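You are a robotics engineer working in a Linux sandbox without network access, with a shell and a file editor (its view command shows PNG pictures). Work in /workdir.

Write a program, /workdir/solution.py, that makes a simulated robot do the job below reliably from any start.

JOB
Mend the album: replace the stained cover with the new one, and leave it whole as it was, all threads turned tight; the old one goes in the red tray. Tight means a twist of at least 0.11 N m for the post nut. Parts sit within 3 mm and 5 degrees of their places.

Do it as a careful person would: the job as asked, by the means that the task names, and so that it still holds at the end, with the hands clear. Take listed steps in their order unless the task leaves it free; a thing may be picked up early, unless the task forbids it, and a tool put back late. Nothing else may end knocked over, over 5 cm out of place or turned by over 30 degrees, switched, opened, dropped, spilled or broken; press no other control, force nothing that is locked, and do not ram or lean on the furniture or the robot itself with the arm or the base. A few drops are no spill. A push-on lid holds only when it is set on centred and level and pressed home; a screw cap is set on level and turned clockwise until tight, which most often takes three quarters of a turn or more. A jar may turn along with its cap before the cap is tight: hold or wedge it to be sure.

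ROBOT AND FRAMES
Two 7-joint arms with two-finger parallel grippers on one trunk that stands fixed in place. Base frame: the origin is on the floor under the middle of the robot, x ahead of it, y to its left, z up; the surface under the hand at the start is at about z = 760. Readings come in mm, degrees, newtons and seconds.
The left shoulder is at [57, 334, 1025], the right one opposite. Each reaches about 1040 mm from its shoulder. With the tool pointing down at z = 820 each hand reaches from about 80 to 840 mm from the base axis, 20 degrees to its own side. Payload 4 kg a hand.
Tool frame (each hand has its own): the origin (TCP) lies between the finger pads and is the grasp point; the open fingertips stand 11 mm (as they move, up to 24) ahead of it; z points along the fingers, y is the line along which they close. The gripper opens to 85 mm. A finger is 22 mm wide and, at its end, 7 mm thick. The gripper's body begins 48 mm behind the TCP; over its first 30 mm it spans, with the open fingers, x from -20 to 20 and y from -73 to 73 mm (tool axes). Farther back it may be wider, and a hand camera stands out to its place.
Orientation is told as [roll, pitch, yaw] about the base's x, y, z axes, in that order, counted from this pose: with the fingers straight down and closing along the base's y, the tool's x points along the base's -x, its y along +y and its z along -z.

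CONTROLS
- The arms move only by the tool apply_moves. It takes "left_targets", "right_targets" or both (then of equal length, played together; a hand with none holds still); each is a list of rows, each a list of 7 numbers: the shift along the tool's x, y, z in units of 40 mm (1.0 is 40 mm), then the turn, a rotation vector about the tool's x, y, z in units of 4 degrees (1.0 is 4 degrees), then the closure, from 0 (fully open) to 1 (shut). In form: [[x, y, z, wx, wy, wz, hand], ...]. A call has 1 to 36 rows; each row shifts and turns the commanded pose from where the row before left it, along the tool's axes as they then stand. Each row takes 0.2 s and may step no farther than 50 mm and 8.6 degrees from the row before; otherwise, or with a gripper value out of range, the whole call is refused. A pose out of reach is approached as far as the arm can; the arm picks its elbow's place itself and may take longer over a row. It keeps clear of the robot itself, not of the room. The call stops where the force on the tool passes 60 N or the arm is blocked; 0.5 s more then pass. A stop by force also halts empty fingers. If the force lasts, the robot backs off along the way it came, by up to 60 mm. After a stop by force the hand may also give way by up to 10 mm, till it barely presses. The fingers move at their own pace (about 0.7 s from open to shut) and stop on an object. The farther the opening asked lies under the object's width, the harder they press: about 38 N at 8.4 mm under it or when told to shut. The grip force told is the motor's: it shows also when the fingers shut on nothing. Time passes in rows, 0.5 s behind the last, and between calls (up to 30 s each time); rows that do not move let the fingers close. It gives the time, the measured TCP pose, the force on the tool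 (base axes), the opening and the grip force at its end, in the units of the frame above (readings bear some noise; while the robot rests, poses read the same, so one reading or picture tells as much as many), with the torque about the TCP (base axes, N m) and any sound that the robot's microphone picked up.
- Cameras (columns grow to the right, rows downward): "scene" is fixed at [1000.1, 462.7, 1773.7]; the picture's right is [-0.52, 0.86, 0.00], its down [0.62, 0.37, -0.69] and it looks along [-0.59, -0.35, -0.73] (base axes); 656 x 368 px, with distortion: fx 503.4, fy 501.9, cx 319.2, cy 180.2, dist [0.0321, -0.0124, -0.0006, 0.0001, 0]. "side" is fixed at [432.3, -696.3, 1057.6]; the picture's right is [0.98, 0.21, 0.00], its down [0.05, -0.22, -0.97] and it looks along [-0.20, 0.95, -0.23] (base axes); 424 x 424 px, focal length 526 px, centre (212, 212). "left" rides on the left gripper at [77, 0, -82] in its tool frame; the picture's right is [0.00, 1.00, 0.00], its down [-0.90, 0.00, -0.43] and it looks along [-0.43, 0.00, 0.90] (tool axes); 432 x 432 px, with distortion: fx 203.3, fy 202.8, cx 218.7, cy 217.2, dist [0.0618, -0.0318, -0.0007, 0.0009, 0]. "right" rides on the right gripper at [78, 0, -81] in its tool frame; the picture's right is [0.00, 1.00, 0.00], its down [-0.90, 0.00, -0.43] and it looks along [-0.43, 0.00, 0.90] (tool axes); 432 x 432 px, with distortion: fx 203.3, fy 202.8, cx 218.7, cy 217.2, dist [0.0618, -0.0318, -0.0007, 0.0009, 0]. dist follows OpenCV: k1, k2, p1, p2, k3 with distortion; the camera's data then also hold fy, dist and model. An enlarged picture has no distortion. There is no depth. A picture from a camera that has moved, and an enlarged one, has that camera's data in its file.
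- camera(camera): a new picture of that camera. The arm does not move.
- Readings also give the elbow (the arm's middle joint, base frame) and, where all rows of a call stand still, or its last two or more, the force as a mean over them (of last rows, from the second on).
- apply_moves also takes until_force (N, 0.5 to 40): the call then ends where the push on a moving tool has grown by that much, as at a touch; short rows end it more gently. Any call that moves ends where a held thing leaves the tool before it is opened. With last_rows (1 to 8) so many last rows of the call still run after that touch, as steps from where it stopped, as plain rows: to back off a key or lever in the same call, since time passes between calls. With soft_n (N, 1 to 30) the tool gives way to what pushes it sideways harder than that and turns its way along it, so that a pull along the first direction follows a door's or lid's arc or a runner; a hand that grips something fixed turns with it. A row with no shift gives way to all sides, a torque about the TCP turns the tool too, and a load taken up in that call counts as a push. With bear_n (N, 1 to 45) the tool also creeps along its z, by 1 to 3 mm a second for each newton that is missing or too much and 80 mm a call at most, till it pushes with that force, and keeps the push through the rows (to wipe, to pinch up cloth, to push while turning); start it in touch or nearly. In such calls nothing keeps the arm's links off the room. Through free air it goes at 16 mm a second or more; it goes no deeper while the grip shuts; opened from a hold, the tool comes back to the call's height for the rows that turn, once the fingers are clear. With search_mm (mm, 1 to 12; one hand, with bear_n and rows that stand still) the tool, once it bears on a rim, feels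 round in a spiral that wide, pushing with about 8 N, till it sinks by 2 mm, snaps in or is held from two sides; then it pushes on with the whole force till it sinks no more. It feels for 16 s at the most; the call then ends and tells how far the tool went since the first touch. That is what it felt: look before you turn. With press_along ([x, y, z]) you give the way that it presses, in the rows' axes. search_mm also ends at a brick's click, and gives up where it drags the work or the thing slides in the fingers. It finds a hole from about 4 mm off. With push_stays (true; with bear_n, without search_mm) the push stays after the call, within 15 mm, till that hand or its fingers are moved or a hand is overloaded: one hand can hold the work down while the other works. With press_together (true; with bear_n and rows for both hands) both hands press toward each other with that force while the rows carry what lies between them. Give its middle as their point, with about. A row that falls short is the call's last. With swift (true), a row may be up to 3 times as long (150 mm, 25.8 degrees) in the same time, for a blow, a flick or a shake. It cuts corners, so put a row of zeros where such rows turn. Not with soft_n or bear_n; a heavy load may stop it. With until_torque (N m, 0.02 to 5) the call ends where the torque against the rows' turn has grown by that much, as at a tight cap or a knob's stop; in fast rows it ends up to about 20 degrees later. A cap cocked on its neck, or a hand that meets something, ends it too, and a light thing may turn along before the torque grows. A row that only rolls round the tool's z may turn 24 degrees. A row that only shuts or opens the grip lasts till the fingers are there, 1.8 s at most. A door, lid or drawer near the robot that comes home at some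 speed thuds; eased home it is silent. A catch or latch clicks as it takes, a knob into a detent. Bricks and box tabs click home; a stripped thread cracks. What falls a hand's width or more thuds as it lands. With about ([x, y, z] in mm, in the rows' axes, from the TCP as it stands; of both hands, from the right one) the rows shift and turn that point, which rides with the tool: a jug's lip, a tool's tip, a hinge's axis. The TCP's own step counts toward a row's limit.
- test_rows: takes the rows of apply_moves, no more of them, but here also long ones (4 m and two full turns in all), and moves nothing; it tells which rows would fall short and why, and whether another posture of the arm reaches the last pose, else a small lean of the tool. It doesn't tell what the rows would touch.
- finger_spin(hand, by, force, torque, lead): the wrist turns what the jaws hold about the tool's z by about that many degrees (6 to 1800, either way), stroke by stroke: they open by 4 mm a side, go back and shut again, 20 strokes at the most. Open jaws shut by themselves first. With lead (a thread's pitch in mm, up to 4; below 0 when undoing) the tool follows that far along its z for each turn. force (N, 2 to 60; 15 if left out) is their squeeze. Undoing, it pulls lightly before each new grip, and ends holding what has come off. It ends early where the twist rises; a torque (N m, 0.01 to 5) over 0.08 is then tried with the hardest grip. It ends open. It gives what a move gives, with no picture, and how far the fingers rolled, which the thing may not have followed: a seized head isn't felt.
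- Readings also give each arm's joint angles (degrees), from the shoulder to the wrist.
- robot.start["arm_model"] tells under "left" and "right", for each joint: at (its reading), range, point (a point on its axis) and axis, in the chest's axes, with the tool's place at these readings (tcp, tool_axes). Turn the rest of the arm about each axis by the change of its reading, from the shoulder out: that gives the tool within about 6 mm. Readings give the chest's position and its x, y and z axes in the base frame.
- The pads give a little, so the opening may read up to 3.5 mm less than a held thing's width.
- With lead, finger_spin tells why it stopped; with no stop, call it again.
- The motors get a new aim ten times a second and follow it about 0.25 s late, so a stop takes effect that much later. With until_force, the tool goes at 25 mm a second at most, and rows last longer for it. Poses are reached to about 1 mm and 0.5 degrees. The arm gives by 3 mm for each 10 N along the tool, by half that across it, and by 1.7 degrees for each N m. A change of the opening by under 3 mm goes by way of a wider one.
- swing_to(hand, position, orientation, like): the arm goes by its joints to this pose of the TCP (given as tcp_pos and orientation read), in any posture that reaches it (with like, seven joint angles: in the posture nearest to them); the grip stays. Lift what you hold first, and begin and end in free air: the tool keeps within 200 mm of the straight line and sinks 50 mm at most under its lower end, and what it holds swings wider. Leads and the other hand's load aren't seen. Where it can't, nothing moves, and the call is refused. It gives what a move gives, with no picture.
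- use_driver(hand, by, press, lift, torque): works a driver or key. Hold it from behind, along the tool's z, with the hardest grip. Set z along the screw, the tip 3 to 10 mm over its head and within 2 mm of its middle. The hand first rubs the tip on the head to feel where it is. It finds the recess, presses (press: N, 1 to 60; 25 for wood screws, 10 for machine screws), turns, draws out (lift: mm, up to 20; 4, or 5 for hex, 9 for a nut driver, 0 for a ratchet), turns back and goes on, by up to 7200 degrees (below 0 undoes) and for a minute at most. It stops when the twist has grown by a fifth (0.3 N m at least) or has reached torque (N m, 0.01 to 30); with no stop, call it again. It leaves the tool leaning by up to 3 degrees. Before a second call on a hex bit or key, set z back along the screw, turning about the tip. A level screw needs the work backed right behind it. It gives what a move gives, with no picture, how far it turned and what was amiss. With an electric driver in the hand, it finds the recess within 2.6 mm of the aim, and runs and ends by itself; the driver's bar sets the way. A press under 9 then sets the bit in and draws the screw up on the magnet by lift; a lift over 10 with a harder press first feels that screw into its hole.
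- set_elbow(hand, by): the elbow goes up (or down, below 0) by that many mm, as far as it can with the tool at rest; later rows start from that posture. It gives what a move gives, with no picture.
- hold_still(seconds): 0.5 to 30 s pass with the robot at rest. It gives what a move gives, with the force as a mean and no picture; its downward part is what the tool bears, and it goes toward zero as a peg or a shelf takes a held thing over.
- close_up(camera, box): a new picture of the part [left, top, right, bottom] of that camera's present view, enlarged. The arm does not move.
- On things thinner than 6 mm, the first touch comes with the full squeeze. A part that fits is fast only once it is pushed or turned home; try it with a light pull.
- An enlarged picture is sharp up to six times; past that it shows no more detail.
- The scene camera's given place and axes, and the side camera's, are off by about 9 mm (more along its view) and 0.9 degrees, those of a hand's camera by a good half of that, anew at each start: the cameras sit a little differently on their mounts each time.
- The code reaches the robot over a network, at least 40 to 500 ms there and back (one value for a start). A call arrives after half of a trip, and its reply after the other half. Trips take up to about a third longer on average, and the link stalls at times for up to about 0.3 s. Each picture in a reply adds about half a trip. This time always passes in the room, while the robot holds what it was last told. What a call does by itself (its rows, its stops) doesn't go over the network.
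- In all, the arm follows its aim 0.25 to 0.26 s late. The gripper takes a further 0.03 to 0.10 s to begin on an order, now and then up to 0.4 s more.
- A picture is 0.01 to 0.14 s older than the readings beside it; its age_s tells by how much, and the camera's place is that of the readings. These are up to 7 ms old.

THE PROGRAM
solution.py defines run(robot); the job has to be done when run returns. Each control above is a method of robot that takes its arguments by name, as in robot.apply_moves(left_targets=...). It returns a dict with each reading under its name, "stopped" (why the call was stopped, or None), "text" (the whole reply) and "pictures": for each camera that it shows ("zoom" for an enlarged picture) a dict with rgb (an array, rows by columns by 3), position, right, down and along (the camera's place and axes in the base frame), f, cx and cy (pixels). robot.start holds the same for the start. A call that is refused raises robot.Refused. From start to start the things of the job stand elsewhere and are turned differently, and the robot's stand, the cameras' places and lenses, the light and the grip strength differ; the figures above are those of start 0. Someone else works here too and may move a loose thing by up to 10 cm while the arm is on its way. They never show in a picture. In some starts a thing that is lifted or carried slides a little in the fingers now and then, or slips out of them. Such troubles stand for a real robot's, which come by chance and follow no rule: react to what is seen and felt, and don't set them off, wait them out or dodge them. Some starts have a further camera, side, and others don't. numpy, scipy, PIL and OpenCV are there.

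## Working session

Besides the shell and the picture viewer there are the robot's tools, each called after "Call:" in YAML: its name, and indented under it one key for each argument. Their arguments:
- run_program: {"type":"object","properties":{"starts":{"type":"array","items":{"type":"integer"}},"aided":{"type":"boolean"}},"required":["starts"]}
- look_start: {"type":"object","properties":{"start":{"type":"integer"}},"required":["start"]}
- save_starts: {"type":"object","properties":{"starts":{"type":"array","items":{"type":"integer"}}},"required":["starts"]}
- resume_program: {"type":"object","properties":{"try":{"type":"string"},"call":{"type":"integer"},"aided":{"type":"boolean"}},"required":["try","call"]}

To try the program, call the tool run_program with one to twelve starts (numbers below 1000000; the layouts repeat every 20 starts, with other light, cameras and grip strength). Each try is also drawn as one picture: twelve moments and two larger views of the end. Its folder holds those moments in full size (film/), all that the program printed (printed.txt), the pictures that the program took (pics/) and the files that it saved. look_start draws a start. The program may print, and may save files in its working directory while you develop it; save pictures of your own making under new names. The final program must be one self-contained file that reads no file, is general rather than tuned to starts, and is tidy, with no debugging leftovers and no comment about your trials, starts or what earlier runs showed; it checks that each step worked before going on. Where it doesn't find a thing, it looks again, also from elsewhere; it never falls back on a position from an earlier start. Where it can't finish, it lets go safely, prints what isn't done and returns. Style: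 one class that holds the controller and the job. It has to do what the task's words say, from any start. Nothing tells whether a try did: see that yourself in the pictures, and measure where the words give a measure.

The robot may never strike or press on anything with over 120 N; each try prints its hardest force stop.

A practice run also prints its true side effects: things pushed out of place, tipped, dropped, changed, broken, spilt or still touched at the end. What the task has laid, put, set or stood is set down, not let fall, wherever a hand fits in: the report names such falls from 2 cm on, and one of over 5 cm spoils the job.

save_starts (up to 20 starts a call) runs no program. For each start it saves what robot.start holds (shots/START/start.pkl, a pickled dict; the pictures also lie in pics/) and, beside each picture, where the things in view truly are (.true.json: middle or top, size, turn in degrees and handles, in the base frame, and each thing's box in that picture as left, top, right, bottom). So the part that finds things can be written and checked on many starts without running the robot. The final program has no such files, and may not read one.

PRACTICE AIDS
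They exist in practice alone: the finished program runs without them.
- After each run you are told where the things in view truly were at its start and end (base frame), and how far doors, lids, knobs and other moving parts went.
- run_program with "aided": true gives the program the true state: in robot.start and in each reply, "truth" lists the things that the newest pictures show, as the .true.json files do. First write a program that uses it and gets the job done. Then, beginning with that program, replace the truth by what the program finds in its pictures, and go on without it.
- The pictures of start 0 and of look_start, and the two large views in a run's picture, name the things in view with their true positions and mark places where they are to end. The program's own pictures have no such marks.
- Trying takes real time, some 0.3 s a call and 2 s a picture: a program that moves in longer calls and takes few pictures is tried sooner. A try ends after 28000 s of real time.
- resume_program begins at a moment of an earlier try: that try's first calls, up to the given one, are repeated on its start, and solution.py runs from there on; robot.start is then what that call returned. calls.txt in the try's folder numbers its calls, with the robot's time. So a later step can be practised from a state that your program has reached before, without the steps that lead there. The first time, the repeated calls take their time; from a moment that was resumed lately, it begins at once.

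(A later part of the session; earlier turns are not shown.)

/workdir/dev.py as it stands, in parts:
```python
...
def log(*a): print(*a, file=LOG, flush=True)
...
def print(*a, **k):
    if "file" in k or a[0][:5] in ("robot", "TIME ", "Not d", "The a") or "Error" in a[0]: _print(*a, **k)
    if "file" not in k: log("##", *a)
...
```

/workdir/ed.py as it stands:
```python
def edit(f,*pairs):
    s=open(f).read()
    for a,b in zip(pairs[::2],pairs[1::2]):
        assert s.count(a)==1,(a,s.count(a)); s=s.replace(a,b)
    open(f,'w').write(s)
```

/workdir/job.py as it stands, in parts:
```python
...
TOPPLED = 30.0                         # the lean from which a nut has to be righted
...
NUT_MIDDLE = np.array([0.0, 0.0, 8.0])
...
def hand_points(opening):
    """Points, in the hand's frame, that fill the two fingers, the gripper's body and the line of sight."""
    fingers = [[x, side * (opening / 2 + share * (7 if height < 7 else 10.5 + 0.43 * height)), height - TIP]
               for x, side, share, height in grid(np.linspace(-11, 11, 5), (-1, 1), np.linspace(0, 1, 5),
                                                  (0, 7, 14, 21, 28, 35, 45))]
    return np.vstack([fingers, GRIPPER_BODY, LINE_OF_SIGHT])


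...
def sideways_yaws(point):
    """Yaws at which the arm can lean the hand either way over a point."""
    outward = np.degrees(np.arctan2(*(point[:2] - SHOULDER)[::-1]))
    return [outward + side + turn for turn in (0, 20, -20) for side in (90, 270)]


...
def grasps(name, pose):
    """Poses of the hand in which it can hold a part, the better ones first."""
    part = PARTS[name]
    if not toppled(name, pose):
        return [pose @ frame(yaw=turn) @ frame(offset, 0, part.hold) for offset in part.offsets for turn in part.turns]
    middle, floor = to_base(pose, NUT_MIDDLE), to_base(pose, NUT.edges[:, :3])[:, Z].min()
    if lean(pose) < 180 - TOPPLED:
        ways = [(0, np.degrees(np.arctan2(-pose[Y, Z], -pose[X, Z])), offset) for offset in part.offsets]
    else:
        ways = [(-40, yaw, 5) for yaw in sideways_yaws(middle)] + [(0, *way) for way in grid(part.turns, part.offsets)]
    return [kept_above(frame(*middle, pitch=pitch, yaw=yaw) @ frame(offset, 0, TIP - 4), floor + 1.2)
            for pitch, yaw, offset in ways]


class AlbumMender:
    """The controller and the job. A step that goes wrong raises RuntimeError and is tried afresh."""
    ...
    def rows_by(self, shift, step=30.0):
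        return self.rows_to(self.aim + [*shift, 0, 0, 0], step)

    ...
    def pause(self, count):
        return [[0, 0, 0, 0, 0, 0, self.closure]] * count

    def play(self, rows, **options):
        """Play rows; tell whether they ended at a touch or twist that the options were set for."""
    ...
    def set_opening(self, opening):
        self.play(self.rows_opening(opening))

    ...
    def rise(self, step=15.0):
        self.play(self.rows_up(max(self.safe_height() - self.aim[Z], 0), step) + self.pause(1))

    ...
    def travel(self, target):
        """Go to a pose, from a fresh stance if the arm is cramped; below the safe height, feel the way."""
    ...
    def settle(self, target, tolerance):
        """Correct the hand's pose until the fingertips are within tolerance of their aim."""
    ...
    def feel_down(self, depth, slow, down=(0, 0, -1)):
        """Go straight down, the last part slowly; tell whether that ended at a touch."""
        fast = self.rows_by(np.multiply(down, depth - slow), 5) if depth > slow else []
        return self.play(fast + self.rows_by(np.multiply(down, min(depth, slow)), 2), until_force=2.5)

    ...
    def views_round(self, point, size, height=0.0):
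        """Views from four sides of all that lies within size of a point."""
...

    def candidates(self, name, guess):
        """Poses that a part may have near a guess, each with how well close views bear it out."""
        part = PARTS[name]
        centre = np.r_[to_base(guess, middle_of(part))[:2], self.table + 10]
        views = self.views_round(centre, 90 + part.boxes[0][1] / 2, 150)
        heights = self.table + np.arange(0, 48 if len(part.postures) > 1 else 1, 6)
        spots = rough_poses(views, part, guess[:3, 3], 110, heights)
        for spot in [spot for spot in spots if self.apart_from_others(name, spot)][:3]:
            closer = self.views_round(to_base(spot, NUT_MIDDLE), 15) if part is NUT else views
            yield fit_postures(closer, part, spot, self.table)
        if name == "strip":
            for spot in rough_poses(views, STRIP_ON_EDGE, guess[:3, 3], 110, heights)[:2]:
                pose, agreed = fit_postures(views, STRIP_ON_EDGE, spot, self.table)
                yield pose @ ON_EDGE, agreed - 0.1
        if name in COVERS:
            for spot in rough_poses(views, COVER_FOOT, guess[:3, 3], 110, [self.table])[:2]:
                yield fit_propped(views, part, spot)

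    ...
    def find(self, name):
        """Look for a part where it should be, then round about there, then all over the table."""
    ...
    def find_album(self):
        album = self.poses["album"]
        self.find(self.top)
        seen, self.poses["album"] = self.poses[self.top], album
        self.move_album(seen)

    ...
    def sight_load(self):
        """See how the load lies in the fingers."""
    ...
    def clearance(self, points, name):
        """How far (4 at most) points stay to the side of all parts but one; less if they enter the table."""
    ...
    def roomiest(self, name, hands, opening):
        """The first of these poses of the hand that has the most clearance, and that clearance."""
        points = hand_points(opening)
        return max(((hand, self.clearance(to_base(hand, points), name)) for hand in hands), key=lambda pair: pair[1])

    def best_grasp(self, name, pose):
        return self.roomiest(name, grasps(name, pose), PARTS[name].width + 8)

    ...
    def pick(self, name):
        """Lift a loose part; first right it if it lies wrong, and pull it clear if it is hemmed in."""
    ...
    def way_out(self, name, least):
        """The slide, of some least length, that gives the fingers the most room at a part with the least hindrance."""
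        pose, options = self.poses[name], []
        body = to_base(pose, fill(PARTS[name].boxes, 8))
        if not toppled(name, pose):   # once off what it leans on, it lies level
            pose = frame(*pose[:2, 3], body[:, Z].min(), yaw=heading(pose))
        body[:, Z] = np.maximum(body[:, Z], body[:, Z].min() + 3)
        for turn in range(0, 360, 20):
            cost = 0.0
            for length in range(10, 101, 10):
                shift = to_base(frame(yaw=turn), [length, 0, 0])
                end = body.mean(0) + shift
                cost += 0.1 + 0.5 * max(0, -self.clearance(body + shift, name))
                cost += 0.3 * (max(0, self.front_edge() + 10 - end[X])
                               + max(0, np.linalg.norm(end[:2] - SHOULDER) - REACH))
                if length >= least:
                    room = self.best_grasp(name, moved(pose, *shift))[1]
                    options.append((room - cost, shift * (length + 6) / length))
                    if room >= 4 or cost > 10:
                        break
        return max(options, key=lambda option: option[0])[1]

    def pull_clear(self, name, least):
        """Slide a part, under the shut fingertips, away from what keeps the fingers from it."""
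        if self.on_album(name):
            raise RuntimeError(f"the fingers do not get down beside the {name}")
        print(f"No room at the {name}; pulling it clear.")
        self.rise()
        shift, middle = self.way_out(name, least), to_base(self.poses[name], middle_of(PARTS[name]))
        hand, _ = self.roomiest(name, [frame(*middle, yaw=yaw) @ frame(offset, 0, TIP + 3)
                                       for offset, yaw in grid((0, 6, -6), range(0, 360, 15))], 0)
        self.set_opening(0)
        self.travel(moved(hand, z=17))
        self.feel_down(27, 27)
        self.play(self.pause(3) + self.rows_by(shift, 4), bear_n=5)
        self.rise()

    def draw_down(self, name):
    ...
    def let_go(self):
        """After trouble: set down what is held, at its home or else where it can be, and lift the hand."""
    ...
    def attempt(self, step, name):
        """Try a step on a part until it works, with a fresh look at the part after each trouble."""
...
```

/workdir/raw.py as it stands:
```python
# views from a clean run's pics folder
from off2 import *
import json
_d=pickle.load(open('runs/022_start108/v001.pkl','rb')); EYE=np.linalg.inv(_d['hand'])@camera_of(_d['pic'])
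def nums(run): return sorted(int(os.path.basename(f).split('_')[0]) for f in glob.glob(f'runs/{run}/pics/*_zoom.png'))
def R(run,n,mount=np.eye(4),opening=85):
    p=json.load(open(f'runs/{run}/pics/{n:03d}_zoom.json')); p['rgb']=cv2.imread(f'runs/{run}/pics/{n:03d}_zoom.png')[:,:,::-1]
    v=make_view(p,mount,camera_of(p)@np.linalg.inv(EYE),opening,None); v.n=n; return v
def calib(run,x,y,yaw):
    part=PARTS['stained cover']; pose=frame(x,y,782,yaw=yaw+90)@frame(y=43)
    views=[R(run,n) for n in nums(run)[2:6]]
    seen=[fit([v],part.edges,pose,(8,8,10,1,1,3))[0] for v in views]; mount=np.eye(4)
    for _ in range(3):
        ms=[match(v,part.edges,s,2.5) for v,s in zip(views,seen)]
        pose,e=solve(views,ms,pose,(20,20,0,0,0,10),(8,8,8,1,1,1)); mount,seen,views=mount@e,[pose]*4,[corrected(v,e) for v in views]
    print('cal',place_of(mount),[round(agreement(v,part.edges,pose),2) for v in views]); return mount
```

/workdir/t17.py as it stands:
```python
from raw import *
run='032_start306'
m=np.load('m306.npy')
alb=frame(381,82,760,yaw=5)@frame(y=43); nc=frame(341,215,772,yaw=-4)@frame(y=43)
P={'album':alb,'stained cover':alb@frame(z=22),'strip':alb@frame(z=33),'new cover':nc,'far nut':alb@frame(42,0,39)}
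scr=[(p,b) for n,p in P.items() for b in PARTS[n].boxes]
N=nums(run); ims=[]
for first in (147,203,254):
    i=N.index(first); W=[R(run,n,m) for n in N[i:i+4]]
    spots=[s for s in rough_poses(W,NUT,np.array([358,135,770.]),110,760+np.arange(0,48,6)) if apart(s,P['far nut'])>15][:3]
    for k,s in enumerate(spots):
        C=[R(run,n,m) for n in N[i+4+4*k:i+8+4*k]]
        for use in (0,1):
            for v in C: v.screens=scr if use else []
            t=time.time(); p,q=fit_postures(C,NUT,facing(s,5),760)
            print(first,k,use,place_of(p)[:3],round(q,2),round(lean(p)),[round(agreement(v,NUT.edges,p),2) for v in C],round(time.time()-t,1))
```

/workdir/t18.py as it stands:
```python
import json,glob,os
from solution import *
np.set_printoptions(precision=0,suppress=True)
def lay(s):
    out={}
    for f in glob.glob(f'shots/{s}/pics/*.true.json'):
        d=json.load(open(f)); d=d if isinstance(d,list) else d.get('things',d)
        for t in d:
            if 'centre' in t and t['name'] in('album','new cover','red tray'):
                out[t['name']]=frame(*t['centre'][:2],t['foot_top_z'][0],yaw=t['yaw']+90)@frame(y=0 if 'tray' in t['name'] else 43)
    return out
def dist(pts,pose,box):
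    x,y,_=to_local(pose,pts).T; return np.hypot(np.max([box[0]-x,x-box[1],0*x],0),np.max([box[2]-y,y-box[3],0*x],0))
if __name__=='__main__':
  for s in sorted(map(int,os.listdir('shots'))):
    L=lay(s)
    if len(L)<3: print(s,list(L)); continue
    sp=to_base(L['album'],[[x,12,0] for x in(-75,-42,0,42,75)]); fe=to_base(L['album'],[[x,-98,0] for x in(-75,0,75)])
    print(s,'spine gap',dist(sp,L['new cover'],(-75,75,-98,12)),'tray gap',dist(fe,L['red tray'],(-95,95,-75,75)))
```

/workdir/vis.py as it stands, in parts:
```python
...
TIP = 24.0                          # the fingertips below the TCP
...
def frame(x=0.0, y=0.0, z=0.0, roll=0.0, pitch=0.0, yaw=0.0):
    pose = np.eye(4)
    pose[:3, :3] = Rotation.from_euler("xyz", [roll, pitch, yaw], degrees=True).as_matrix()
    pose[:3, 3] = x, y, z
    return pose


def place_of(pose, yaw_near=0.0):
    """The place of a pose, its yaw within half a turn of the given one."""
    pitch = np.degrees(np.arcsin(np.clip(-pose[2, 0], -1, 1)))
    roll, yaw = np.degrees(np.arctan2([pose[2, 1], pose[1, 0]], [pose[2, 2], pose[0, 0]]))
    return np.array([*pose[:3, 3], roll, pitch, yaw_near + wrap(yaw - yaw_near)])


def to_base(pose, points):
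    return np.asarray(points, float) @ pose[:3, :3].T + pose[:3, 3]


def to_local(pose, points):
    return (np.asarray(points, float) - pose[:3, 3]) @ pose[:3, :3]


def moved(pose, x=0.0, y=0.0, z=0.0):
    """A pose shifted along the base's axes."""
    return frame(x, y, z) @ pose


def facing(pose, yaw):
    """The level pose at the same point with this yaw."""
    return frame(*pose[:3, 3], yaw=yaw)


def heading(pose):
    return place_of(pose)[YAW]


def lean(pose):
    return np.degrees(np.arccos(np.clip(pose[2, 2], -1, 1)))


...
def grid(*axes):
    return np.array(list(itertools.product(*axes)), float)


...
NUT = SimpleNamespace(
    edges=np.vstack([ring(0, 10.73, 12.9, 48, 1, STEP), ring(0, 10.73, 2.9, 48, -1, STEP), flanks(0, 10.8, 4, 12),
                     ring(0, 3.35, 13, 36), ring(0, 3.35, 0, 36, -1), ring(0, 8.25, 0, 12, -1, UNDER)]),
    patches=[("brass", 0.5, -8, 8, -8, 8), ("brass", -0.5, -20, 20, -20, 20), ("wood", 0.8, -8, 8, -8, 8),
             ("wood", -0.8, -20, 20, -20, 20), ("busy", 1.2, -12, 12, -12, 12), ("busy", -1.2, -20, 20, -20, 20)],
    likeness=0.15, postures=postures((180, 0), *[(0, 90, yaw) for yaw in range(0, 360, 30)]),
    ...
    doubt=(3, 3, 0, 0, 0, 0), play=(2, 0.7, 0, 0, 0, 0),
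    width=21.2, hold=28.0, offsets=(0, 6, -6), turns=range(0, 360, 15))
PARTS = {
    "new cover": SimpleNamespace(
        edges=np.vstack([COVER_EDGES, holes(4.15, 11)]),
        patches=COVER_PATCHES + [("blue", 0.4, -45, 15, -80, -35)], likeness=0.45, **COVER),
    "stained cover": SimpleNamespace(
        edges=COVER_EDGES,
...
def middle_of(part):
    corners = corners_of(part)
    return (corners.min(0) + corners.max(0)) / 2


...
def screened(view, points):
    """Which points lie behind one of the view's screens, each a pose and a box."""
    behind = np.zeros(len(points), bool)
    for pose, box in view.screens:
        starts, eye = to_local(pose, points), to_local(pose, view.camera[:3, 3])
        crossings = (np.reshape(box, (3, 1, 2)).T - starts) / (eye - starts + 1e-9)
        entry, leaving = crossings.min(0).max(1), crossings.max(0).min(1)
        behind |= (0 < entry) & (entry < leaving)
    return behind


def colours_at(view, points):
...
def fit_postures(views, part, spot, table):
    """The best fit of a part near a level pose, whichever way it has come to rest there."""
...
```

```bash
cd /workdir && python - <<'E'
from ed import edit
edit('vis.py',
'''    """Which points lie behind one of the view's screens, each a pose and a box."""
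    behind = np.zeros(len(points), bool)
''','''    """Which points lie behind one of the view's screens, each a pose and a box, and inside none."""
    behind, inside = np.zeros((2, len(points)), bool)
''',
'''        behind |= (0 < entry) & (entry < leaving)
    return behind
''','''        behind |= (0 < entry) & (entry < leaving)
        inside |= (entry < 0) & (0 < leaving)
    return behind & ~inside
''',
'offsets=(0, 6, -6), turns=range(0, 360, 15))','offsets=(0, 3, -3, 6, -6), turns=range(0, 360, 15))')
edit('job.py',
'''            closer = self.views_round(to_base(spot, NUT_MIDDLE), 15) if part is NUT else views
            yield fit_postures(closer, part, spot, self.table)
''','''            yield self.fit_nut(name, spot) if part is NUT else fit_postures(views, part, spot, self.table)
''',
'''    def candidates(self, name, guess):''',
'''    def fit_nut(self, name, spot):
        """The best fit of a nut in enlarged views, allowing for what the other parts hide of it."""
        views = self.views_round(to_base(spot, NUT_MIDDLE), 15)
        for view in views:
            view.screens = [(pose, box) for other, pose in self.poses.items() if other != name
                            for box in PARTS[other].boxes]
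        return fit_postures(views, NUT, facing(spot, heading(self.poses["album"])), self.table)

    def candidates(self, name, guess):''',
'''        ways = [(-40, yaw, 5) for yaw in sideways_yaws(middle)] + [(0, *way) for way in grid(part.turns, part.offsets)]
''','''        ways = [(-40, yaw, 5) for yaw in sideways_yaws(middle)]
        ways += [(0, heading(pose) + turn, offset) for turn, offset in grid(part.turns, part.offsets)]
''',
'''        for turn in range(0, 360, 20):
            cost = 0.0
''','''        for turn in heading(self.poses["album"]) + np.arange(0, 360, 15):
            cost = 0.0
''',
'''        """Slide a part, under the shut fingertips, away from what keeps the fingers from it."""
''','''        """Slide a part, under the fingertips, away from what keeps the fingers from it."""
''',
'''        shift, middle = self.way_out(name, least), to_base(self.poses[name], middle_of(PARTS[name]))
        hand, _ = self.roomiest(name, [frame(*middle, yaw=yaw) @ frame(offset, 0, TIP + 3)
                                       for offset, yaw in grid((0, 6, -6), range(0, 360, 15))], 0)
        self.set_opening(0)
        self.travel(moved(hand, z=17))
        self.feel_down(27, 27)
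        self.play(self.pause(3) + self.rows_by(shift, 4), bear_n=5)
        self.rise()
''','''        pose, shift = self.poses[name], self.way_out(name, least)
        hand = self.sliding_hand(name, shift)
        rolls = TOPPLED < lean(pose) < 180 - TOPPLED and PARTS[name] is NUT and abs(hand[:3, Y] @ pose[:3, Z]) < 0.75
        self.set_opening(12 if rolls else 0)   # a nut that could roll away is wedged between the tips
        self.travel(moved(hand, z=30))
        self.settle(moved(hand, z=30), 0.8)
        self.feel_down(40, 25)
        self.play(self.pause(3) + self.rows_by(shift, 4), bear_n=5)
        self.rise()
''',
'''    def pull_clear(self, name, least):''',
'''    def sliding_hand(self, name, shift):
        """The pose of the hand, its fingertips on a part, that has the most room at first and along a slide."""
        part, pose, points = PARTS[name], self.poses[name], hand_points(0)
        top = to_base(pose, middle_of(part)) + (0, 0, 3)
        if part is NUT:
            top = np.r_[to_base(pose, NUT_MIDDLE)[:2], to_base(pose, NUT.edges[:, :3])[:, Z].max()]
        hands = [frame(*top, yaw=heading(self.poses["album"]) + turn) @ frame(offset, 0, TIP)
                 for offset, turn in grid((0, 3, -3, 6, -6, 9, -9), range(0, 360, 15))]
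        return max(hands, key=lambda hand: sum(self.clearance(to_base(hand, points) + share * shift, name)
                                               for share in (0, 0, 0, 0.25, 0.5, 0.75, 1)))

    def pull_clear(self, name, least):''')
E
python t17.py | awk '$3==1'
cat vis.py job.py > m_sol.py
cat > t19.py <<'E'
# offline: plans for parts in the gap
import sys,time,m_sol; sys.modules['solution']=m_sol
from t18 import *
rng=np.random.default_rng(1)
for s in (6,4,8,19,2):
    L=lay(s); a=L['album']
    m=AlbumMender.__new__(AlbumMender); m.table=760
    m.poses={'album':a,'stained cover':a@frame(z=22),'strip':a@frame(z=33),'far nut':a@frame(42,0,39),'new cover':L['new cover'],'cover rest':moved(L['new cover'],z=-12),'tray':L['red tray']}
    x={6:-15,4:20,8:0,19:50,2:50}[s]
    for tag,p in (('up',frame(x,24,0)),('inv',frame(x,24,13,180)),('collar',frame(x,12.5,10.7,-90)),('face',frame(x,25.5,10.7,90)),('along',frame(x,24,10.7,0,90)),('45',frame(x,19,10.7,0,90,45))):
        m.poses['near nut']=a@p; t=time.time()
        room=m.best_grasp('near nut',a@p)[1]; sh=m.way_out('near nut',10); h=m.sliding_hand('near nut',sh)
        print(s,tag,'room %.1f'%room,'shift',sh@a[:3,:3],'hand',place_of(np.linalg.inv(a)@h)[[0,1,5]],[round(float(m.clearance(to_base(h,hand_points(0))+k*sh,'near nut')),1) for k in(0,.25,.5,.75,1)],round(time.time()-t))
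E
python t19.py
```

```text
147 0 1 [364.46 136.86 769.67] 0.84 90 [0.63, 0.68, 0.68, 0.73] 6.0
147 1 1 [326.43 124.63 798.47] 0.55 99 [0.51, 0.33, 0.54, 0.42] 6.8
147 2 1 [407.85  78.65 782.52] 0.44 75 [0.5, 0.21, 0.37, 0.19] 6.6
203 0 1 [364.47 136.84 770.48] 0.81 90 [0.6, 0.71, 0.73, 0.89] 5.7
203 1 1 [326.61 124.89 799.08] 0.51 104 [0.51, 0.31, 0.43, 0.22] 6.4
203 2 1 [407.99  78.51 782.18] 0.48 74 [0.48, 0.28, 0.44, 0.19] 6.9
254 0 1 [356.37 136.07 770.42] 0.76 91 [0.84, 0.55, 0.74, 0.76] 5.9
254 1 1 [326.38 125.51 798.31] 0.56 104 [0.43, 0.35, 0.41, 0.59] 6.3
254 2 1 [423.87  75.45 784.26] 0.47 102 [0.31, 0.49, 0.35, 0.27] 6.7
6 up room 0.6 shift [-66.   0.   0.] hand [-15.  27. -90.] [0.2, 2.2, 4.0, 4.0, 4.0] 3
6 inv room 0.6 shift [-66.   0.   0.] hand [-15.  27. -90.] [0.2, 2.2, 4.0, 4.0, 4.0] 4
6 collar room 0.5 shift [-56.   0.   0.] hand [-15.  30.  90.] [4.0, 4.0, 4.0, 4.0, 4.0] 1
6 face room -7.5 shift [-73.  20.   0.] hand [-15.  26. -90.] [3.5, 4.0, 4.0, 4.0, 4.0] 1
6 along room -19.1 shift [106.  -0.   0.] hand [ -7.  30. -90.] [4.0, 4.0, 4.0, 4.0, 4.0] 1
6 45 room -15.0 shift [96.  0.  0.] hand [ -9.  28. -90.] [4.0, 4.0, 4.0, 4.0, 4.0] 1
4 up room 1.0 shift [-56.   0.   0.] hand [ 20.  27. -90.] [0.5, 2.5, 4.0, 4.0, 4.0] 4
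4 inv room 1.0 shift [-56.   0.   0.] hand [ 20.  27. -90.] [0.5, 2.5, 4.0, 4.0, 4.0] 4
4 collar room 0.5 shift [64. 17.  0.] hand [ 20.  30. -90.] [4.0, 4.0, 4.0, 4.0, 4.0] 1
4 face room -7.5 shift [64. 17.  0.] hand [ 20.  27. -90.] [3.5, 4.0, 4.0, 4.0, 4.0] 1
4 along room -19.1 shift [66. -0.  0.] hand [ 28.  30. -90.] [4.0, 4.0, 4.0, 4.0, 4.0] 1
4 45 room -15.0 shift [54. 14.  0.] hand [ 26.  28. -90.] [4.0, 4.0, 4.0, 4.0, 4.0] 1
8 up room 1.9 shift [-16.   0.   0.] hand [ -0.  24. -90.] [1.0, 1.0, 0.9, 1.0, 1.0] 3
8 inv room 1.9 shift [-16.   0.   0.] hand [ -0.  24. -90.] [1.0, 1.0, 0.9, 1.0, 1.0] 3
8 collar room 2.3 shift [-11.  11.   0.] hand [-0. 29. 90.] [4.0, 4.0, 4.0, 4.0, 4.0] 1
8 face room -7.5 shift [48. 28.  0.] hand [-0. 27. 90.] [3.5, 4.0, 4.0, 4.0, 4.0] 1
8 along room -19.1 shift [23. 40.  0.] hand [ 8. 27. 90.] [4.0, 4.0, 4.0, 4.0, 4.0] 1
8 45 room -12.9 shift [40. 23.  0.] hand [ 6. 28. 90.] [4.0, 4.0, 4.0, 4.0, 4.0] 1
19 up room 1.0 shift [26.  0.  0.] hand [ 50.  27. -90.] [4.0, 0.9, -1.6, -1.3, -1.3] 3
19 inv room 1.0 shift [26.  0.  0.] hand [ 50.  27. -90.] [4.0, 0.9, -1.6, -1.3, -1.3] 3
19 collar room 0.5 shift [25.  7.  0.] hand [ 50.  29. -90.] [4.0, 4.0, 4.0, 4.0, 4.0] 1
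19 face room -7.5 shift [-48.  28.   0.] hand [ 50.  27. -90.] [3.5, 4.0, 4.0, 4.0, 4.0] 1
19 along room -19.1 shift [46.  0.  0.] hand [58. 30. 90.] [4.0, 4.0, 4.0, 4.0, 4.0] 1
19 45 room -6.7 shift [-57.  33.   0.] hand [ 56.  28. -90.] [4.0, 4.0, 4.0, 4.0, 4.0] 1
2 up room 1.1 shift [26.  0.  0.] hand [ 50.  27. -90.] [4.0, 4.0, 3.0, 1.5, 0.0] 3
2 inv room 1.1 shift [26.  0.  0.] hand [ 50.  27. -90.] [4.0, 4.0, 3.0, 1.5, 0.0] 4
2 collar room 1.6 shift [-23.  13.   0.] hand [ 50.  30. -90.] [4.0, 4.0, 4.0, 4.0, 4.0] 1
2 face room -7.5 shift [-33.  33.   0.] hand [ 50.  27. -90.] [3.5, 4.0, 4.0, 4.0, 4.0] 1
2 along room -19.1 shift [-23.  40.   0.] hand [58. 30. 90.] [4.0, 4.0, 4.0, 4.0, 4.0] 1
2 45 room -6.7 shift [-40.  40.   0.] hand [ 56.  28. -90.] [4.0, 4.0, 4.0, 4.0, 4.0] 1
```

```bash
cd /workdir && cat > x10.py <<'E'
def experiment(m, k):
    m.limit = 1500; name = "near nut"
    for s in [(m.get_ready, "stained cover"), (m.find, "tray"), (m.find_supply, "new cover"), (m.take_off, "near nut")]: m.attempt(*s)
    def fetch(n): m.find_album(); m.find(n); m.pick(n); m.sight_load()
    for i in range(12):
        if not m.attempt(fetch, name) or m.reply["t"] > 1150: break
        xs = np.arange(-60, 61, 5.0); q = to_local(m.poses["new cover"], to_base(m.poses["album"], [[x, 12, 0] for x in xs]))
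        x0 = xs[np.argmin(np.hypot(np.maximum(abs(q[:, 0]) - 75, 0), np.maximum(-98 - q[:, 1], 0)))]
        d, dx = m.rng.uniform(10, 19), np.clip(x0 + m.rng.uniform(-25, 25), -60, 60)
        try:
            m.travel(m.poses["album"] @ frame(dx, d, 58, yaw=90) @ np.linalg.inv(m.in_hand))
            m.load = None; m.set_opening(34); m.play(m.pause(3)); log(f"## DROP d={d:.0f}")
        except RuntimeError as e: log("## natural", e); m.let_go()
        m.unsure.add(name)
    print("robot ok", i, m.load)
E
cat vis.py job.py dev.py x10.py > solution.py
```

```text
(no output)
```

Call:
run_program:
  starts: [202,204,206,208,210,219,224,226,304,306]
  aided: true

```text
start 202: the program ran to its end; ended at 1323 s after 742 calls; force stops 0; side effects: album nut is still touched; picture: runs/033_start202/film.png
truly, at the start (base frame, mm): album middle [388.0, 83.0, 784.0], turned -55.0 degrees; new cover middle [431.0, 265.0, 777.0], turned -68.0 degrees; spine strip middle [363.0, 118.0, 796.0], turned -55.0 degrees; post nut middle [329.0, 94.0, 805.0], turned -55.0 degrees; post nut middle [398.0, 142.0, 805.0], turned -55.0 degrees; stained cover middle [388.0, 83.0, 787.0], turned -55.0 degrees; red tray top [377.0, -120.0, 764.0], turned -90.0 degrees; red tray middle [377.0, -120.0, 771.0], turned -90.0 degrees; cover board middle [615.0, 220.0, 761.0], turned -87.0 degrees; blank board middle [615.0, -30.0, 761.0], turned 2.0 degrees; bone folder middle [725.0, 288.0, 763.0], turned -82.0 degrees; blank board middle [620.0, 70.0, 761.0], turned -3.0 degrees
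truly, at the end (base frame, mm): album middle [382.0, 82.0, 784.0], turned -49.0 degrees; new cover middle [432.0, 267.0, 777.0], turned -68.0 degrees; spine strip middle [354.0, 115.0, 796.0], turned -49.0 degrees; post nut middle [315.0, 203.0, 824.0], turned -172.0 degrees; post nut middle [385.0, 142.0, 805.0], turned -49.0 degrees; stained cover middle [382.0, 82.0, 787.0], turned -49.0 degrees; red tray top [377.0, -120.0, 764.0], turned -90.0 degrees; cover board middle [615.0, 220.0, 761.0], turned -87.0 degrees; red tray middle [377.0, -120.0, 771.0], turned -90.0 degrees; blank board middle [620.0, 70.0, 761.0], turned -3.0 degrees; blank board middle [615.0, -30.0, 761.0], turned 2.0 degrees; red thread tail middle [608.0, -571.0, 763.0]; red thread middle [618.0, -551.0, 763.0]; bone folder middle [725.0, 288.0, 763.0], turned -82.0 degrees
robot ok 8 near nut
robot time 1322.5 real 1550 views 221 calls 515

start 204: the program ran to its end; ended at 1226 s after 646 calls; force stops 0; side effects: album nut is still touched; picture: runs/033_start204/film.png
truly, at the start (base frame, mm): album middle [374.0, 111.0, 784.0], turned -84.0 degrees; new cover middle [333.0, 252.0, 777.0], turned -92.0 degrees; spine strip middle [370.0, 154.0, 796.0], turned -84.0 degrees; post nut middle [328.0, 150.0, 805.0], turned -84.0 degrees; post nut middle [411.0, 158.0, 805.0], turned -84.0 degrees; stained cover middle [374.0, 111.0, 787.0], turned -84.0 degrees; red tray top [377.0, -120.0, 764.0], turned -90.0 degrees; red tray middle [377.0, -120.0, 771.0], turned -90.0 degrees; blank board middle [615.0, -30.0, 761.0], turned 2.0 degrees; cover board middle [615.0, 220.0, 761.0], turned -87.0 degrees; blank board middle [620.0, 70.0, 761.0], turned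 -3.0 degrees; bone folder middle [725.0, 288.0, 763.0], turned -82.0 degrees
truly, at the end (base frame, mm): album middle [375.0, 106.0, 784.0], turned -79.0 degrees; new cover middle [332.0, 253.0, 777.0], turned -92.0 degrees; spine strip middle [367.0, 149.0, 796.0], turned -79.0 degrees; post nut middle [387.0, 177.0, 824.0], turned -63.0 degrees; post nut middle [408.0, 157.0, 805.0], turned -79.0 degrees; stained cover middle [375.0, 106.0, 787.0], turned -79.0 degrees; red tray top [377.0, -120.0, 764.0], turned -90.0 degrees; cover board middle [615.0, 220.0, 761.0], turned -87.0 degrees; blank board middle [620.0, 70.0, 761.0], turned -3.0 degrees; red tray middle [377.0, -120.0, 771.0], turned -90.0 degrees; blank board middle [615.0, -30.0, 761.0], turned 2.0 degrees; eraser middle [730.0, 160.0, 766.0], turned -70.0 degrees; bone folder middle [725.0, 288.0, 763.0], turned -82.0 degrees; curved needle middle [548.0, -549.0, 763.0], turned 84.0 degrees; pencil middle [745.0, 0.0, 764.0], turned 82.0 degrees; red thread tail middle [608.0, -571.0, 763.0]
robot ok 5 near nut
robot time 1225.5 real 1496 views 198 calls 445

start 206: the program ran to its end; ended at 1501 s after 694 calls; force stops 0; side effects: none; picture: runs/033_start206/film.png
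truly, at the start (base frame, mm): album middle [385.0, 77.0, 784.0], turned -87.0 degrees; new cover middle [341.0, 215.0, 777.0], turned -94.0 degrees; spine strip middle [383.0, 120.0, 796.0], turned -87.0 degrees; post nut middle [341.0, 118.0, 805.0], turned -87.0 degrees; post nut middle [425.0, 122.0, 805.0], turned -87.0 degrees; stained cover middle [385.0, 77.0, 787.0], turned -87.0 degrees; red tray top [377.0, -120.0, 764.0], turned -90.0 degrees; red tray middle [377.0, -120.0, 771.0], turned -90.0 degrees; blank board middle [615.0, -30.0, 761.0], turned 2.0 degrees; blank board middle [620.0, 70.0, 761.0], turned -3.0 degrees; cover board middle [615.0, 220.0, 761.0], turned -87.0 degrees; pencil middle [745.0, 0.0, 764.0], turned 82.0 degrees; red thread end middle [754.0, -212.0, 763.0]; bone folder middle [725.0, 288.0, 763.0], turned -82.0 degrees
truly, at the end (base frame, mm): album middle [386.0, 76.0, 784.0], turned -84.0 degrees; new cover middle [341.0, 216.0, 777.0], turned -93.0 degrees; spine strip middle [382.0, 119.0, 796.0], turned -84.0 degrees; post nut middle [399.0, 140.0, 771.0], turned 180.0 degrees; post nut middle [423.0, 123.0, 805.0], turned -84.0 degrees; stained cover middle [386.0, 76.0, 787.0], turned -84.0 degrees; red tray top [377.0, -120.0, 764.0], turned -90.0 degrees; cover board middle [615.0, 220.0, 761.0], turned -87.0 degrees; blank board middle [620.0, 70.0, 761.0], turned -3.0 degrees; red tray middle [377.0, -120.0, 771.0], turned -90.0 degrees; blank board middle [615.0, -30.0, 761.0], turned 2.0 degrees; eraser middle [730.0, 160.0, 766.0], turned -70.0 degrees; bone folder middle [725.0, 288.0, 763.0], turned -82.0 degrees; curved needle middle [548.0, -549.0, 763.0], turned 84.0 degrees; pencil middle [745.0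, 0.0, 764.0], turned 82.0 degrees; red thread tail middle [608.0, -571.0, 763.0]
truly, parts that move: lamp switch turns from -12 (shut) to 12 (open) degrees: 12 at the start, 12 to 12 on the way, 12 at the end
TIME LIMIT
robot time 1500.8 real 1710 views 221 calls 468

start 208: the program ran to its end; ended at 1293 s after 647 calls; force stops 0; side effects: album nut is still touched; picture: runs/033_start208/film.png
truly, at the start (base frame, mm): album middle [419.0, 64.0, 784.0], turned -92.0 degrees; new cover middle [375.0, 227.0, 777.0], turned -118.0 degrees; spine strip middle [420.0, 107.0, 796.0], turned -92.0 degrees; post nut middle [378.0, 109.0, 805.0], turned -92.0 degrees; post nut middle [462.0, 105.0, 805.0], turned -92.0 degrees; stained cover middle [419.0, 64.0, 787.0], turned -92.0 degrees; red tray top [377.0, -170.0, 764.0], turned -90.0 degrees; cover rest middle [375.0, 227.0, 766.0], turned -28.0 degrees; cover board middle [615.0, 170.0, 761.0], turned -87.0 degrees; red tray middle [377.0, -170.0, 771.0], turned -90.0 degrees; bone folder middle [725.0, 238.0, 763.0], turned -82.0 degrees; blank board middle [615.0, -80.0, 761.0], turned 2.0 degrees; blank board middle [620.0, 20.0, 761.0], turned -3.0 degrees; eraser middle [730.0, 110.0, 766.0], turned -70.0 degrees; pencil middle [745.0, -50.0, 764.0], turned 82.0 degrees; lamp post middle [944.0, 342.0, 1115.0], turned to 0.0 degrees (shut 0.0, open 60.0)
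truly, at the end (base frame, mm): album middle [418.0, 64.0, 784.0], turned -90.0 degrees; new cover middle [379.0, 233.0, 777.0], turned -111.0 degrees; spine strip middle [418.0, 107.0, 796.0], turned -90.0 degrees; post nut middle [485.0, 167.0, 824.0], turned -167.0 degrees; post nut middle [460.0, 106.0, 805.0], turned -90.0 degrees; stained cover middle [418.0, 64.0, 787.0], turned -90.0 degrees; red tray top [377.0, -170.0, 764.0], turned -90.0 degrees; cover rest middle [375.0, 227.0, 766.0], turned -28.0 degrees; cover board middle [615.0, 170.0, 761.0], turned -87.0 degrees; blank board middle [620.0, 20.0, 761.0], turned -3.0 degrees; eraser middle [730.0, 110.0, 766.0], turned -70.0 degrees; bone folder middle [725.0, 238.0, 763.0], turned -82.0 degrees; blank board middle [615.0, -80.0, 761.0], turned 2.0 degrees; ruler middle [795.0, 50.0, 761.0], turned -88.0 degrees; pencil middle [745.0, -50.0, 764.0], turned 82.0 degrees; red tray middle [377.0, -170.0, 771.0], turned -90.0 degrees
truly, parts that move: lamp post turns from 0 (shut) to 60 (open) degrees: 0 at the start, 0 to 0 on the way, 0 at the end; lamp switch turns from -12 (shut) to 12 (open) degrees: 12 at the start, 12 to 12 on the way, 12 at the end
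robot ok 4 near nut
robot time 1292.7 real 1497 views 176 calls 466

start 210: the program ran to its end; ended at 1152 s after 634 calls; force stops 0; side effects: album nut is still touched; picture: runs/033_start210/film.png
truly, at the start (base frame, mm): album middle [456.0, -15.0, 784.0], turned -73.0 degrees; new cover middle [494.0, 151.0, 777.0], turned -105.0 degrees; spine strip middle [444.0, 26.0, 796.0], turned -73.0 degrees; post nut middle [403.0, 13.0, 805.0], turned -73.0 degrees; post nut middle [484.0, 38.0, 805.0], turned -73.0 degrees; stained cover middle [456.0, -15.0, 787.0], turned -73.0 degrees; red tray top [427.0, -220.0, 764.0], turned -90.0 degrees; red tray middle [427.0, -220.0, 771.0], turned -90.0 degrees; blank board middle [665.0, -130.0, 761.0], turned 2.0 degrees; blank board middle [670.0, -30.0, 761.0], turned -3.0 degrees; cover rest middle [494.0, 151.0, 766.0], turned -15.0 degrees; pencil middle [795.0, -100.0, 764.0], turned 82.0 degrees; cover board middle [665.0, 120.0, 761.0], turned -87.0 degrees; thread roll middle [852.0, -277.0, 783.0], turned -78.0 degrees; eraser middle [780.0, 60.0, 766.0], turned -70.0 degrees
truly, at the end (base frame, mm): album middle [461.0, -12.0, 784.0], turned -70.0 degrees; new cover middle [494.0, 153.0, 777.0], turned -105.0 degrees; spine strip middle [446.0, 28.0, 796.0], turned -70.0 degrees; post nut middle [415.0, 97.0, 824.0], turned -157.0 degrees; post nut middle [485.0, 43.0, 805.0], turned -70.0 degrees; stained cover middle [461.0, -12.0, 787.0], turned -70.0 degrees; red tray top [427.0, -220.0, 764.0], turned -90.0 degrees; cover rest middle [494.0, 151.0, 766.0], turned -15.0 degrees; cover board middle [665.0, 120.0, 761.0], turned -87.0 degrees; blank board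 middle [670.0, -30.0, 761.0], turned -3.0 degrees; red tray middle [427.0, -220.0, 771.0], turned -90.0 degrees; blank board middle [665.0, -130.0, 761.0], turned 2.0 degrees; eraser middle [780.0, 60.0, 766.0], turned -70.0 degrees; bone folder middle [775.0, 189.0, 763.0], turned -82.0 degrees; pencil middle [795.0, -100.0, 764.0], turned 82.0 degrees; ruler middle [845.0, 0.0, 761.0], turned -88.0 degrees
robot ok 4 near nut
robot time 1151.4 real 1375 views 188 calls 441

start 219: the program ran to its end; ended at 1501 s after 705 calls; force stops 0; side effects: none; picture: runs/033_start219/film.png
truly, at the start (base frame, mm): album middle [477.0, 44.0, 784.0], turned -86.0 degrees; new cover middle [500.0, 211.0, 777.0], turned -118.0 degrees; spine strip middle [475.0, 87.0, 796.0], turned -86.0 degrees; post nut middle [433.0, 85.0, 805.0], turned -86.0 degrees; post nut middle [517.0, 90.0, 805.0], turned -86.0 degrees; stained cover middle [477.0, 44.0, 787.0], turned -86.0 degrees; red tray top [477.0, -120.0, 764.0], turned -90.0 degrees; red tray middle [477.0, -120.0, 771.0], turned -90.0 degrees; cover board middle [715.0, 220.0, 761.0], turned -87.0 degrees; blank board middle [715.0, -30.0, 761.0], turned 2.0 degrees; bone folder middle [825.0, 288.0, 763.0], turned -82.0 degrees; blank board middle [720.0, 70.0, 761.0], turned -3.0 degrees
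truly, at the end (base frame, mm): album middle [475.0, 40.0, 784.0], turned -83.0 degrees; new cover middle [501.0, 213.0, 777.0], turned -118.0 degrees; spine strip middle [470.0, 82.0, 796.0], turned -83.0 degrees; post nut middle [532.0, 121.0, 772.0], turned -140.0 degrees; post nut middle [512.0, 87.0, 805.0], turned -83.0 degrees; stained cover middle [475.0, 39.0, 787.0], turned -83.0 degrees; red tray top [477.0, -120.0, 764.0], turned -90.0 degrees; blank board middle [720.0, 70.0, 761.0], turned -3.0 degrees; blank board middle [715.0, -30.0, 761.0], turned 2.0 degrees; red tray middle [477.0, -120.0, 771.0], turned -90.0 degrees; cover board middle [715.0, 220.0, 761.0], turned -87.0 degrees; pencil middle [845.0, 0.0, 764.0], turned 82.0 degrees; ruler middle [895.0, 100.0, 761.0], turned -88.0 degrees; bone folder middle [825.0, 288.0, 763.0], turned -82.0 degrees; thread roll middle [902.0, -177.0, 783.0], turned -78.0 degrees; curved needle middle [648.0, -549.0, 763.0], turned 84.0 degrees
TIME LIMIT
robot time 1500.4 real 1796 views 263 calls 440

start 224: the program ran to its end; ended at 1432 s after 744 calls; force stops 0; side effects: album nut is still touched; picture: runs/033_start224/film.png
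truly, at the start (base frame, mm): album middle [374.0, 111.0, 784.0], turned -84.0 degrees; new cover middle [333.0, 252.0, 777.0], turned -92.0 degrees; spine strip middle [370.0, 154.0, 796.0], turned -84.0 degrees; post nut middle [328.0, 150.0, 805.0], turned -84.0 degrees; post nut middle [411.0, 158.0, 805.0], turned -84.0 degrees; stained cover middle [374.0, 111.0, 787.0], turned -84.0 degrees; red tray top [377.0, -120.0, 764.0], turned -90.0 degrees; red tray middle [377.0, -120.0, 771.0], turned -90.0 degrees; cover rest middle [333.0, 252.0, 766.0], turned -2.0 degrees; blank board middle [615.0, -30.0, 761.0], turned 2.0 degrees; blank board middle [620.0, 70.0, 761.0], turned -3.0 degrees; cover board middle [615.0, 220.0, 761.0], turned -87.0 degrees; bone folder middle [725.0, 288.0, 763.0], turned -82.0 degrees
truly, at the end (base frame, mm): album middle [376.0, 111.0, 784.0], turned -83.0 degrees; new cover middle [333.0, 254.0, 777.0], turned -92.0 degrees; spine strip middle [370.0, 154.0, 796.0], turned -83.0 degrees; post nut middle [492.0, 192.0, 823.0], turned 124.0 degrees; post nut middle [412.0, 159.0, 805.0], turned -83.0 degrees; stained cover middle [376.0, 111.0, 787.0], turned -83.0 degrees; red tray top [377.0, -120.0, 764.0], turned -90.0 degrees; cover board middle [615.0, 220.0, 761.0], turned -87.0 degrees; cover rest middle [332.0, 252.0, 766.0], turned -2.0 degrees; blank board middle [620.0, 70.0, 761.0], turned -3.0 degrees; eraser middle [730.0, 160.0, 766.0], turned -70.0 degrees; bone folder middle [725.0, 288.0, 763.0], turned -82.0 degrees; blank board middle [615.0, -30.0, 761.0], turned 2.0 degrees; ruler middle [795.0, 100.0, 761.0], turned -88.0 degrees; pencil middle [745.0, 0.0, 764.0], turned 82.0 degrees; red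 tray middle [377.0, -120.0, 771.0], turned -90.0 degrees
truly, parts that move: lamp switch turns from -12 (shut) to 12 (open) degrees: 12 at the start, 12 to 12 on the way, 12 at the end
robot ok 3 near nut
robot time 1431.8 real 1672 views 213 calls 525

start 226: the program ran to its end; ended at 1420 s after 654 calls; force stops 0; side effects: album nut is still touched; picture: runs/033_start226/film.png
truly, at the start (base frame, mm): album middle [385.0, 77.0, 784.0], turned -87.0 degrees; new cover middle [341.0, 215.0, 777.0], turned -94.0 degrees; spine strip middle [383.0, 120.0, 796.0], turned -87.0 degrees; post nut middle [341.0, 118.0, 805.0], turned -87.0 degrees; post nut middle [425.0, 122.0, 805.0], turned -87.0 degrees; stained cover middle [385.0, 77.0, 787.0], turned -87.0 degrees; red tray top [377.0, -120.0, 764.0], turned -90.0 degrees; red tray middle [377.0, -120.0, 771.0], turned -90.0 degrees; cover board middle [615.0, 220.0, 761.0], turned -87.0 degrees; blank board middle [615.0, -30.0, 761.0], turned 2.0 degrees; blank board middle [620.0, 70.0, 761.0], turned -3.0 degrees; bone folder middle [725.0, 288.0, 763.0], turned -82.0 degrees; eraser middle [730.0, 160.0, 766.0], turned -70.0 degrees
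truly, at the end (base frame, mm): album middle [379.0, 80.0, 784.0], turned -82.0 degrees; new cover middle [340.0, 216.0, 777.0], turned -94.0 degrees; spine strip middle [373.0, 123.0, 796.0], turned -82.0 degrees; post nut middle [469.0, 194.0, 824.0], turned -127.0 degrees; post nut middle [415.0, 128.0, 805.0], turned -82.0 degrees; stained cover middle [379.0, 80.0, 787.0], turned -82.0 degrees; red tray top [377.0, -120.0, 764.0], turned -90.0 degrees; cover board middle [615.0, 220.0, 761.0], turned -87.0 degrees; blank board middle [620.0, 70.0, 761.0], turned -3.0 degrees; eraser middle [730.0, 160.0, 766.0], turned -70.0 degrees; blank board middle [615.0, -30.0, 761.0], turned 2.0 degrees; bone folder middle [725.0, 288.0, 763.0], turned -82.0 degrees; red tray middle [377.0, -120.0, 771.0], turned -90.0 degrees; pencil middle [745.0, 0.0, 764.0], turned 82.0 degrees; ruler middle [795.0, 100.0, 761.0], turned -88.0 degrees; red thread tail middle [608.0, -571.0, 763.0]
truly, parts that move: lamp switch turns from -12 (shut) to 12 (open) degrees: 12 at the start, 12 to 12 on the way, 12 at the end
robot ok 4 near nut
robot time 1419.5 real 1558 views 186 calls 464

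start 304: the program ran to its end; ended at 1287 s after 688 calls; force stops 0; side effects: album nut is still touched; picture: runs/033_start304/film.png
truly, at the start (base frame, mm): album middle [374.0, 111.0, 784.0], turned -84.0 degrees; new cover middle [333.0, 252.0, 777.0], turned -92.0 degrees; spine strip middle [370.0, 154.0, 796.0], turned -84.0 degrees; post nut middle [328.0, 150.0, 805.0], turned -84.0 degrees; post nut middle [411.0, 158.0, 805.0], turned -84.0 degrees; stained cover middle [374.0, 111.0, 787.0], turned -84.0 degrees; red tray top [377.0, -120.0, 764.0], turned -90.0 degrees; red tray middle [377.0, -120.0, 771.0], turned -90.0 degrees; blank board middle [615.0, -30.0, 761.0], turned 2.0 degrees; blank board middle [620.0, 70.0, 761.0], turned -3.0 degrees; cover board middle [615.0, 220.0, 761.0], turned -87.0 degrees; bone folder middle [725.0, 289.0, 763.0], turned -82.0 degrees; pencil middle [745.0, 0.0, 764.0], turned 82.0 degrees
truly, at the end (base frame, mm): album middle [376.0, 113.0, 784.0], turned -80.0 degrees; new cover middle [332.0, 252.0, 777.0], turned -92.0 degrees; spine strip middle [369.0, 156.0, 796.0], turned -80.0 degrees; post nut middle [446.0, 251.0, 825.0], turned 148.0 degrees; post nut middle [410.0, 163.0, 805.0], turned -80.0 degrees; stained cover middle [376.0, 113.0, 787.0], turned -80.0 degrees; red tray top [377.0, -120.0, 764.0], turned -90.0 degrees; cover board middle [615.0, 220.0, 761.0], turned -87.0 degrees; blank board middle [620.0, 70.0, 761.0], turned -3.0 degrees; bone folder middle [725.0, 289.0, 763.0], turned -82.0 degrees; eraser middle [730.0, 160.0, 766.0], turned -70.0 degrees; blank board middle [615.0, -30.0, 761.0], turned 2.0 degrees; red tray middle [377.0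, -120.0, 771.0], turned -90.0 degrees; ruler middle [795.0, 100.0, 761.0], turned -88.0 degrees; pencil middle [745.0, 0.0, 764.0], turned 82.0 degrees; red thread tail middle [608.0, -571.0, 763.0]
truly, parts that move: lamp switch turns from -12 (shut) to 12 (open) degrees: 12 at the start, 12 to 12 on the way, 12 at the end
robot ok 5 near nut
robot time 1287.0 real 1529 views 196 calls 486

start 306: the program ran to its end; ended at 1502 s after 705 calls; force stops 0; side effects: album nut is still touched; picture: runs/033_start306/film.png
truly, at the start (base frame, mm): album middle [385.0, 77.0, 784.0], turned -87.0 degrees; new cover middle [341.0, 215.0, 777.0], turned -94.0 degrees; spine strip middle [383.0, 120.0, 796.0], turned -87.0 degrees; post nut middle [341.0, 118.0, 805.0], turned -87.0 degrees; post nut middle [425.0, 122.0, 805.0], turned -87.0 degrees; stained cover middle [385.0, 77.0, 787.0], turned -87.0 degrees; red tray top [377.0, -120.0, 764.0], turned -90.0 degrees; red tray middle [377.0, -120.0, 771.0], turned -90.0 degrees; blank board middle [615.0, -30.0, 761.0], turned 2.0 degrees; cover board middle [615.0, 220.0, 761.0], turned -87.0 degrees; blank board middle [620.0, 70.0, 761.0], turned -3.0 degrees; bone folder middle [725.0, 288.0, 763.0], turned -82.0 degrees; pencil middle [745.0, 0.0, 764.0], turned 82.0 degrees; eraser middle [730.0, 160.0, 766.0], turned -70.0 degrees
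truly, at the end (base frame, mm): album middle [379.0, 74.0, 784.0], turned -82.0 degrees; new cover middle [342.0, 220.0, 777.0], turned -90.0 degrees; spine strip middle [373.0, 117.0, 796.0], turned -82.0 degrees; post nut middle [473.0, 185.0, 829.0], turned 129.0 degrees; post nut middle [415.0, 123.0, 805.0], turned -82.0 degrees; stained cover middle [379.0, 74.0, 787.0], turned -82.0 degrees; red tray top [377.0, -120.0, 764.0], turned -90.0 degrees; cover board middle [615.0, 220.0, 761.0], turned -87.0 degrees; blank board middle [620.0, 70.0, 761.0], turned -3.0 degrees; eraser middle [730.0, 160.0, 766.0], turned -70.0 degrees; bone folder middle [725.0, 288.0, 763.0], turned -82.0 degrees; blank board middle [615.0, -30.0, 761.0], turned 2.0 degrees; ruler middle [795.0, 100.0, 761.0], turned -88.0 degrees; red tray middle [377.0, -120.0, 771.0], turned -90.0 degrees; pencil middle [745.0, 0.0, 764.0], turned 82.0 degrees; red thread tail middle [608.0, -571.0, 763.0]
truly, parts that move: lamp switch turns from -12 (shut) to 12 (open) degrees: 12 at the start, 12 to 12 on the way, 12 at the end
TIME LIMIT
robot time 1501.6 real 1710 views 212 calls 479
```

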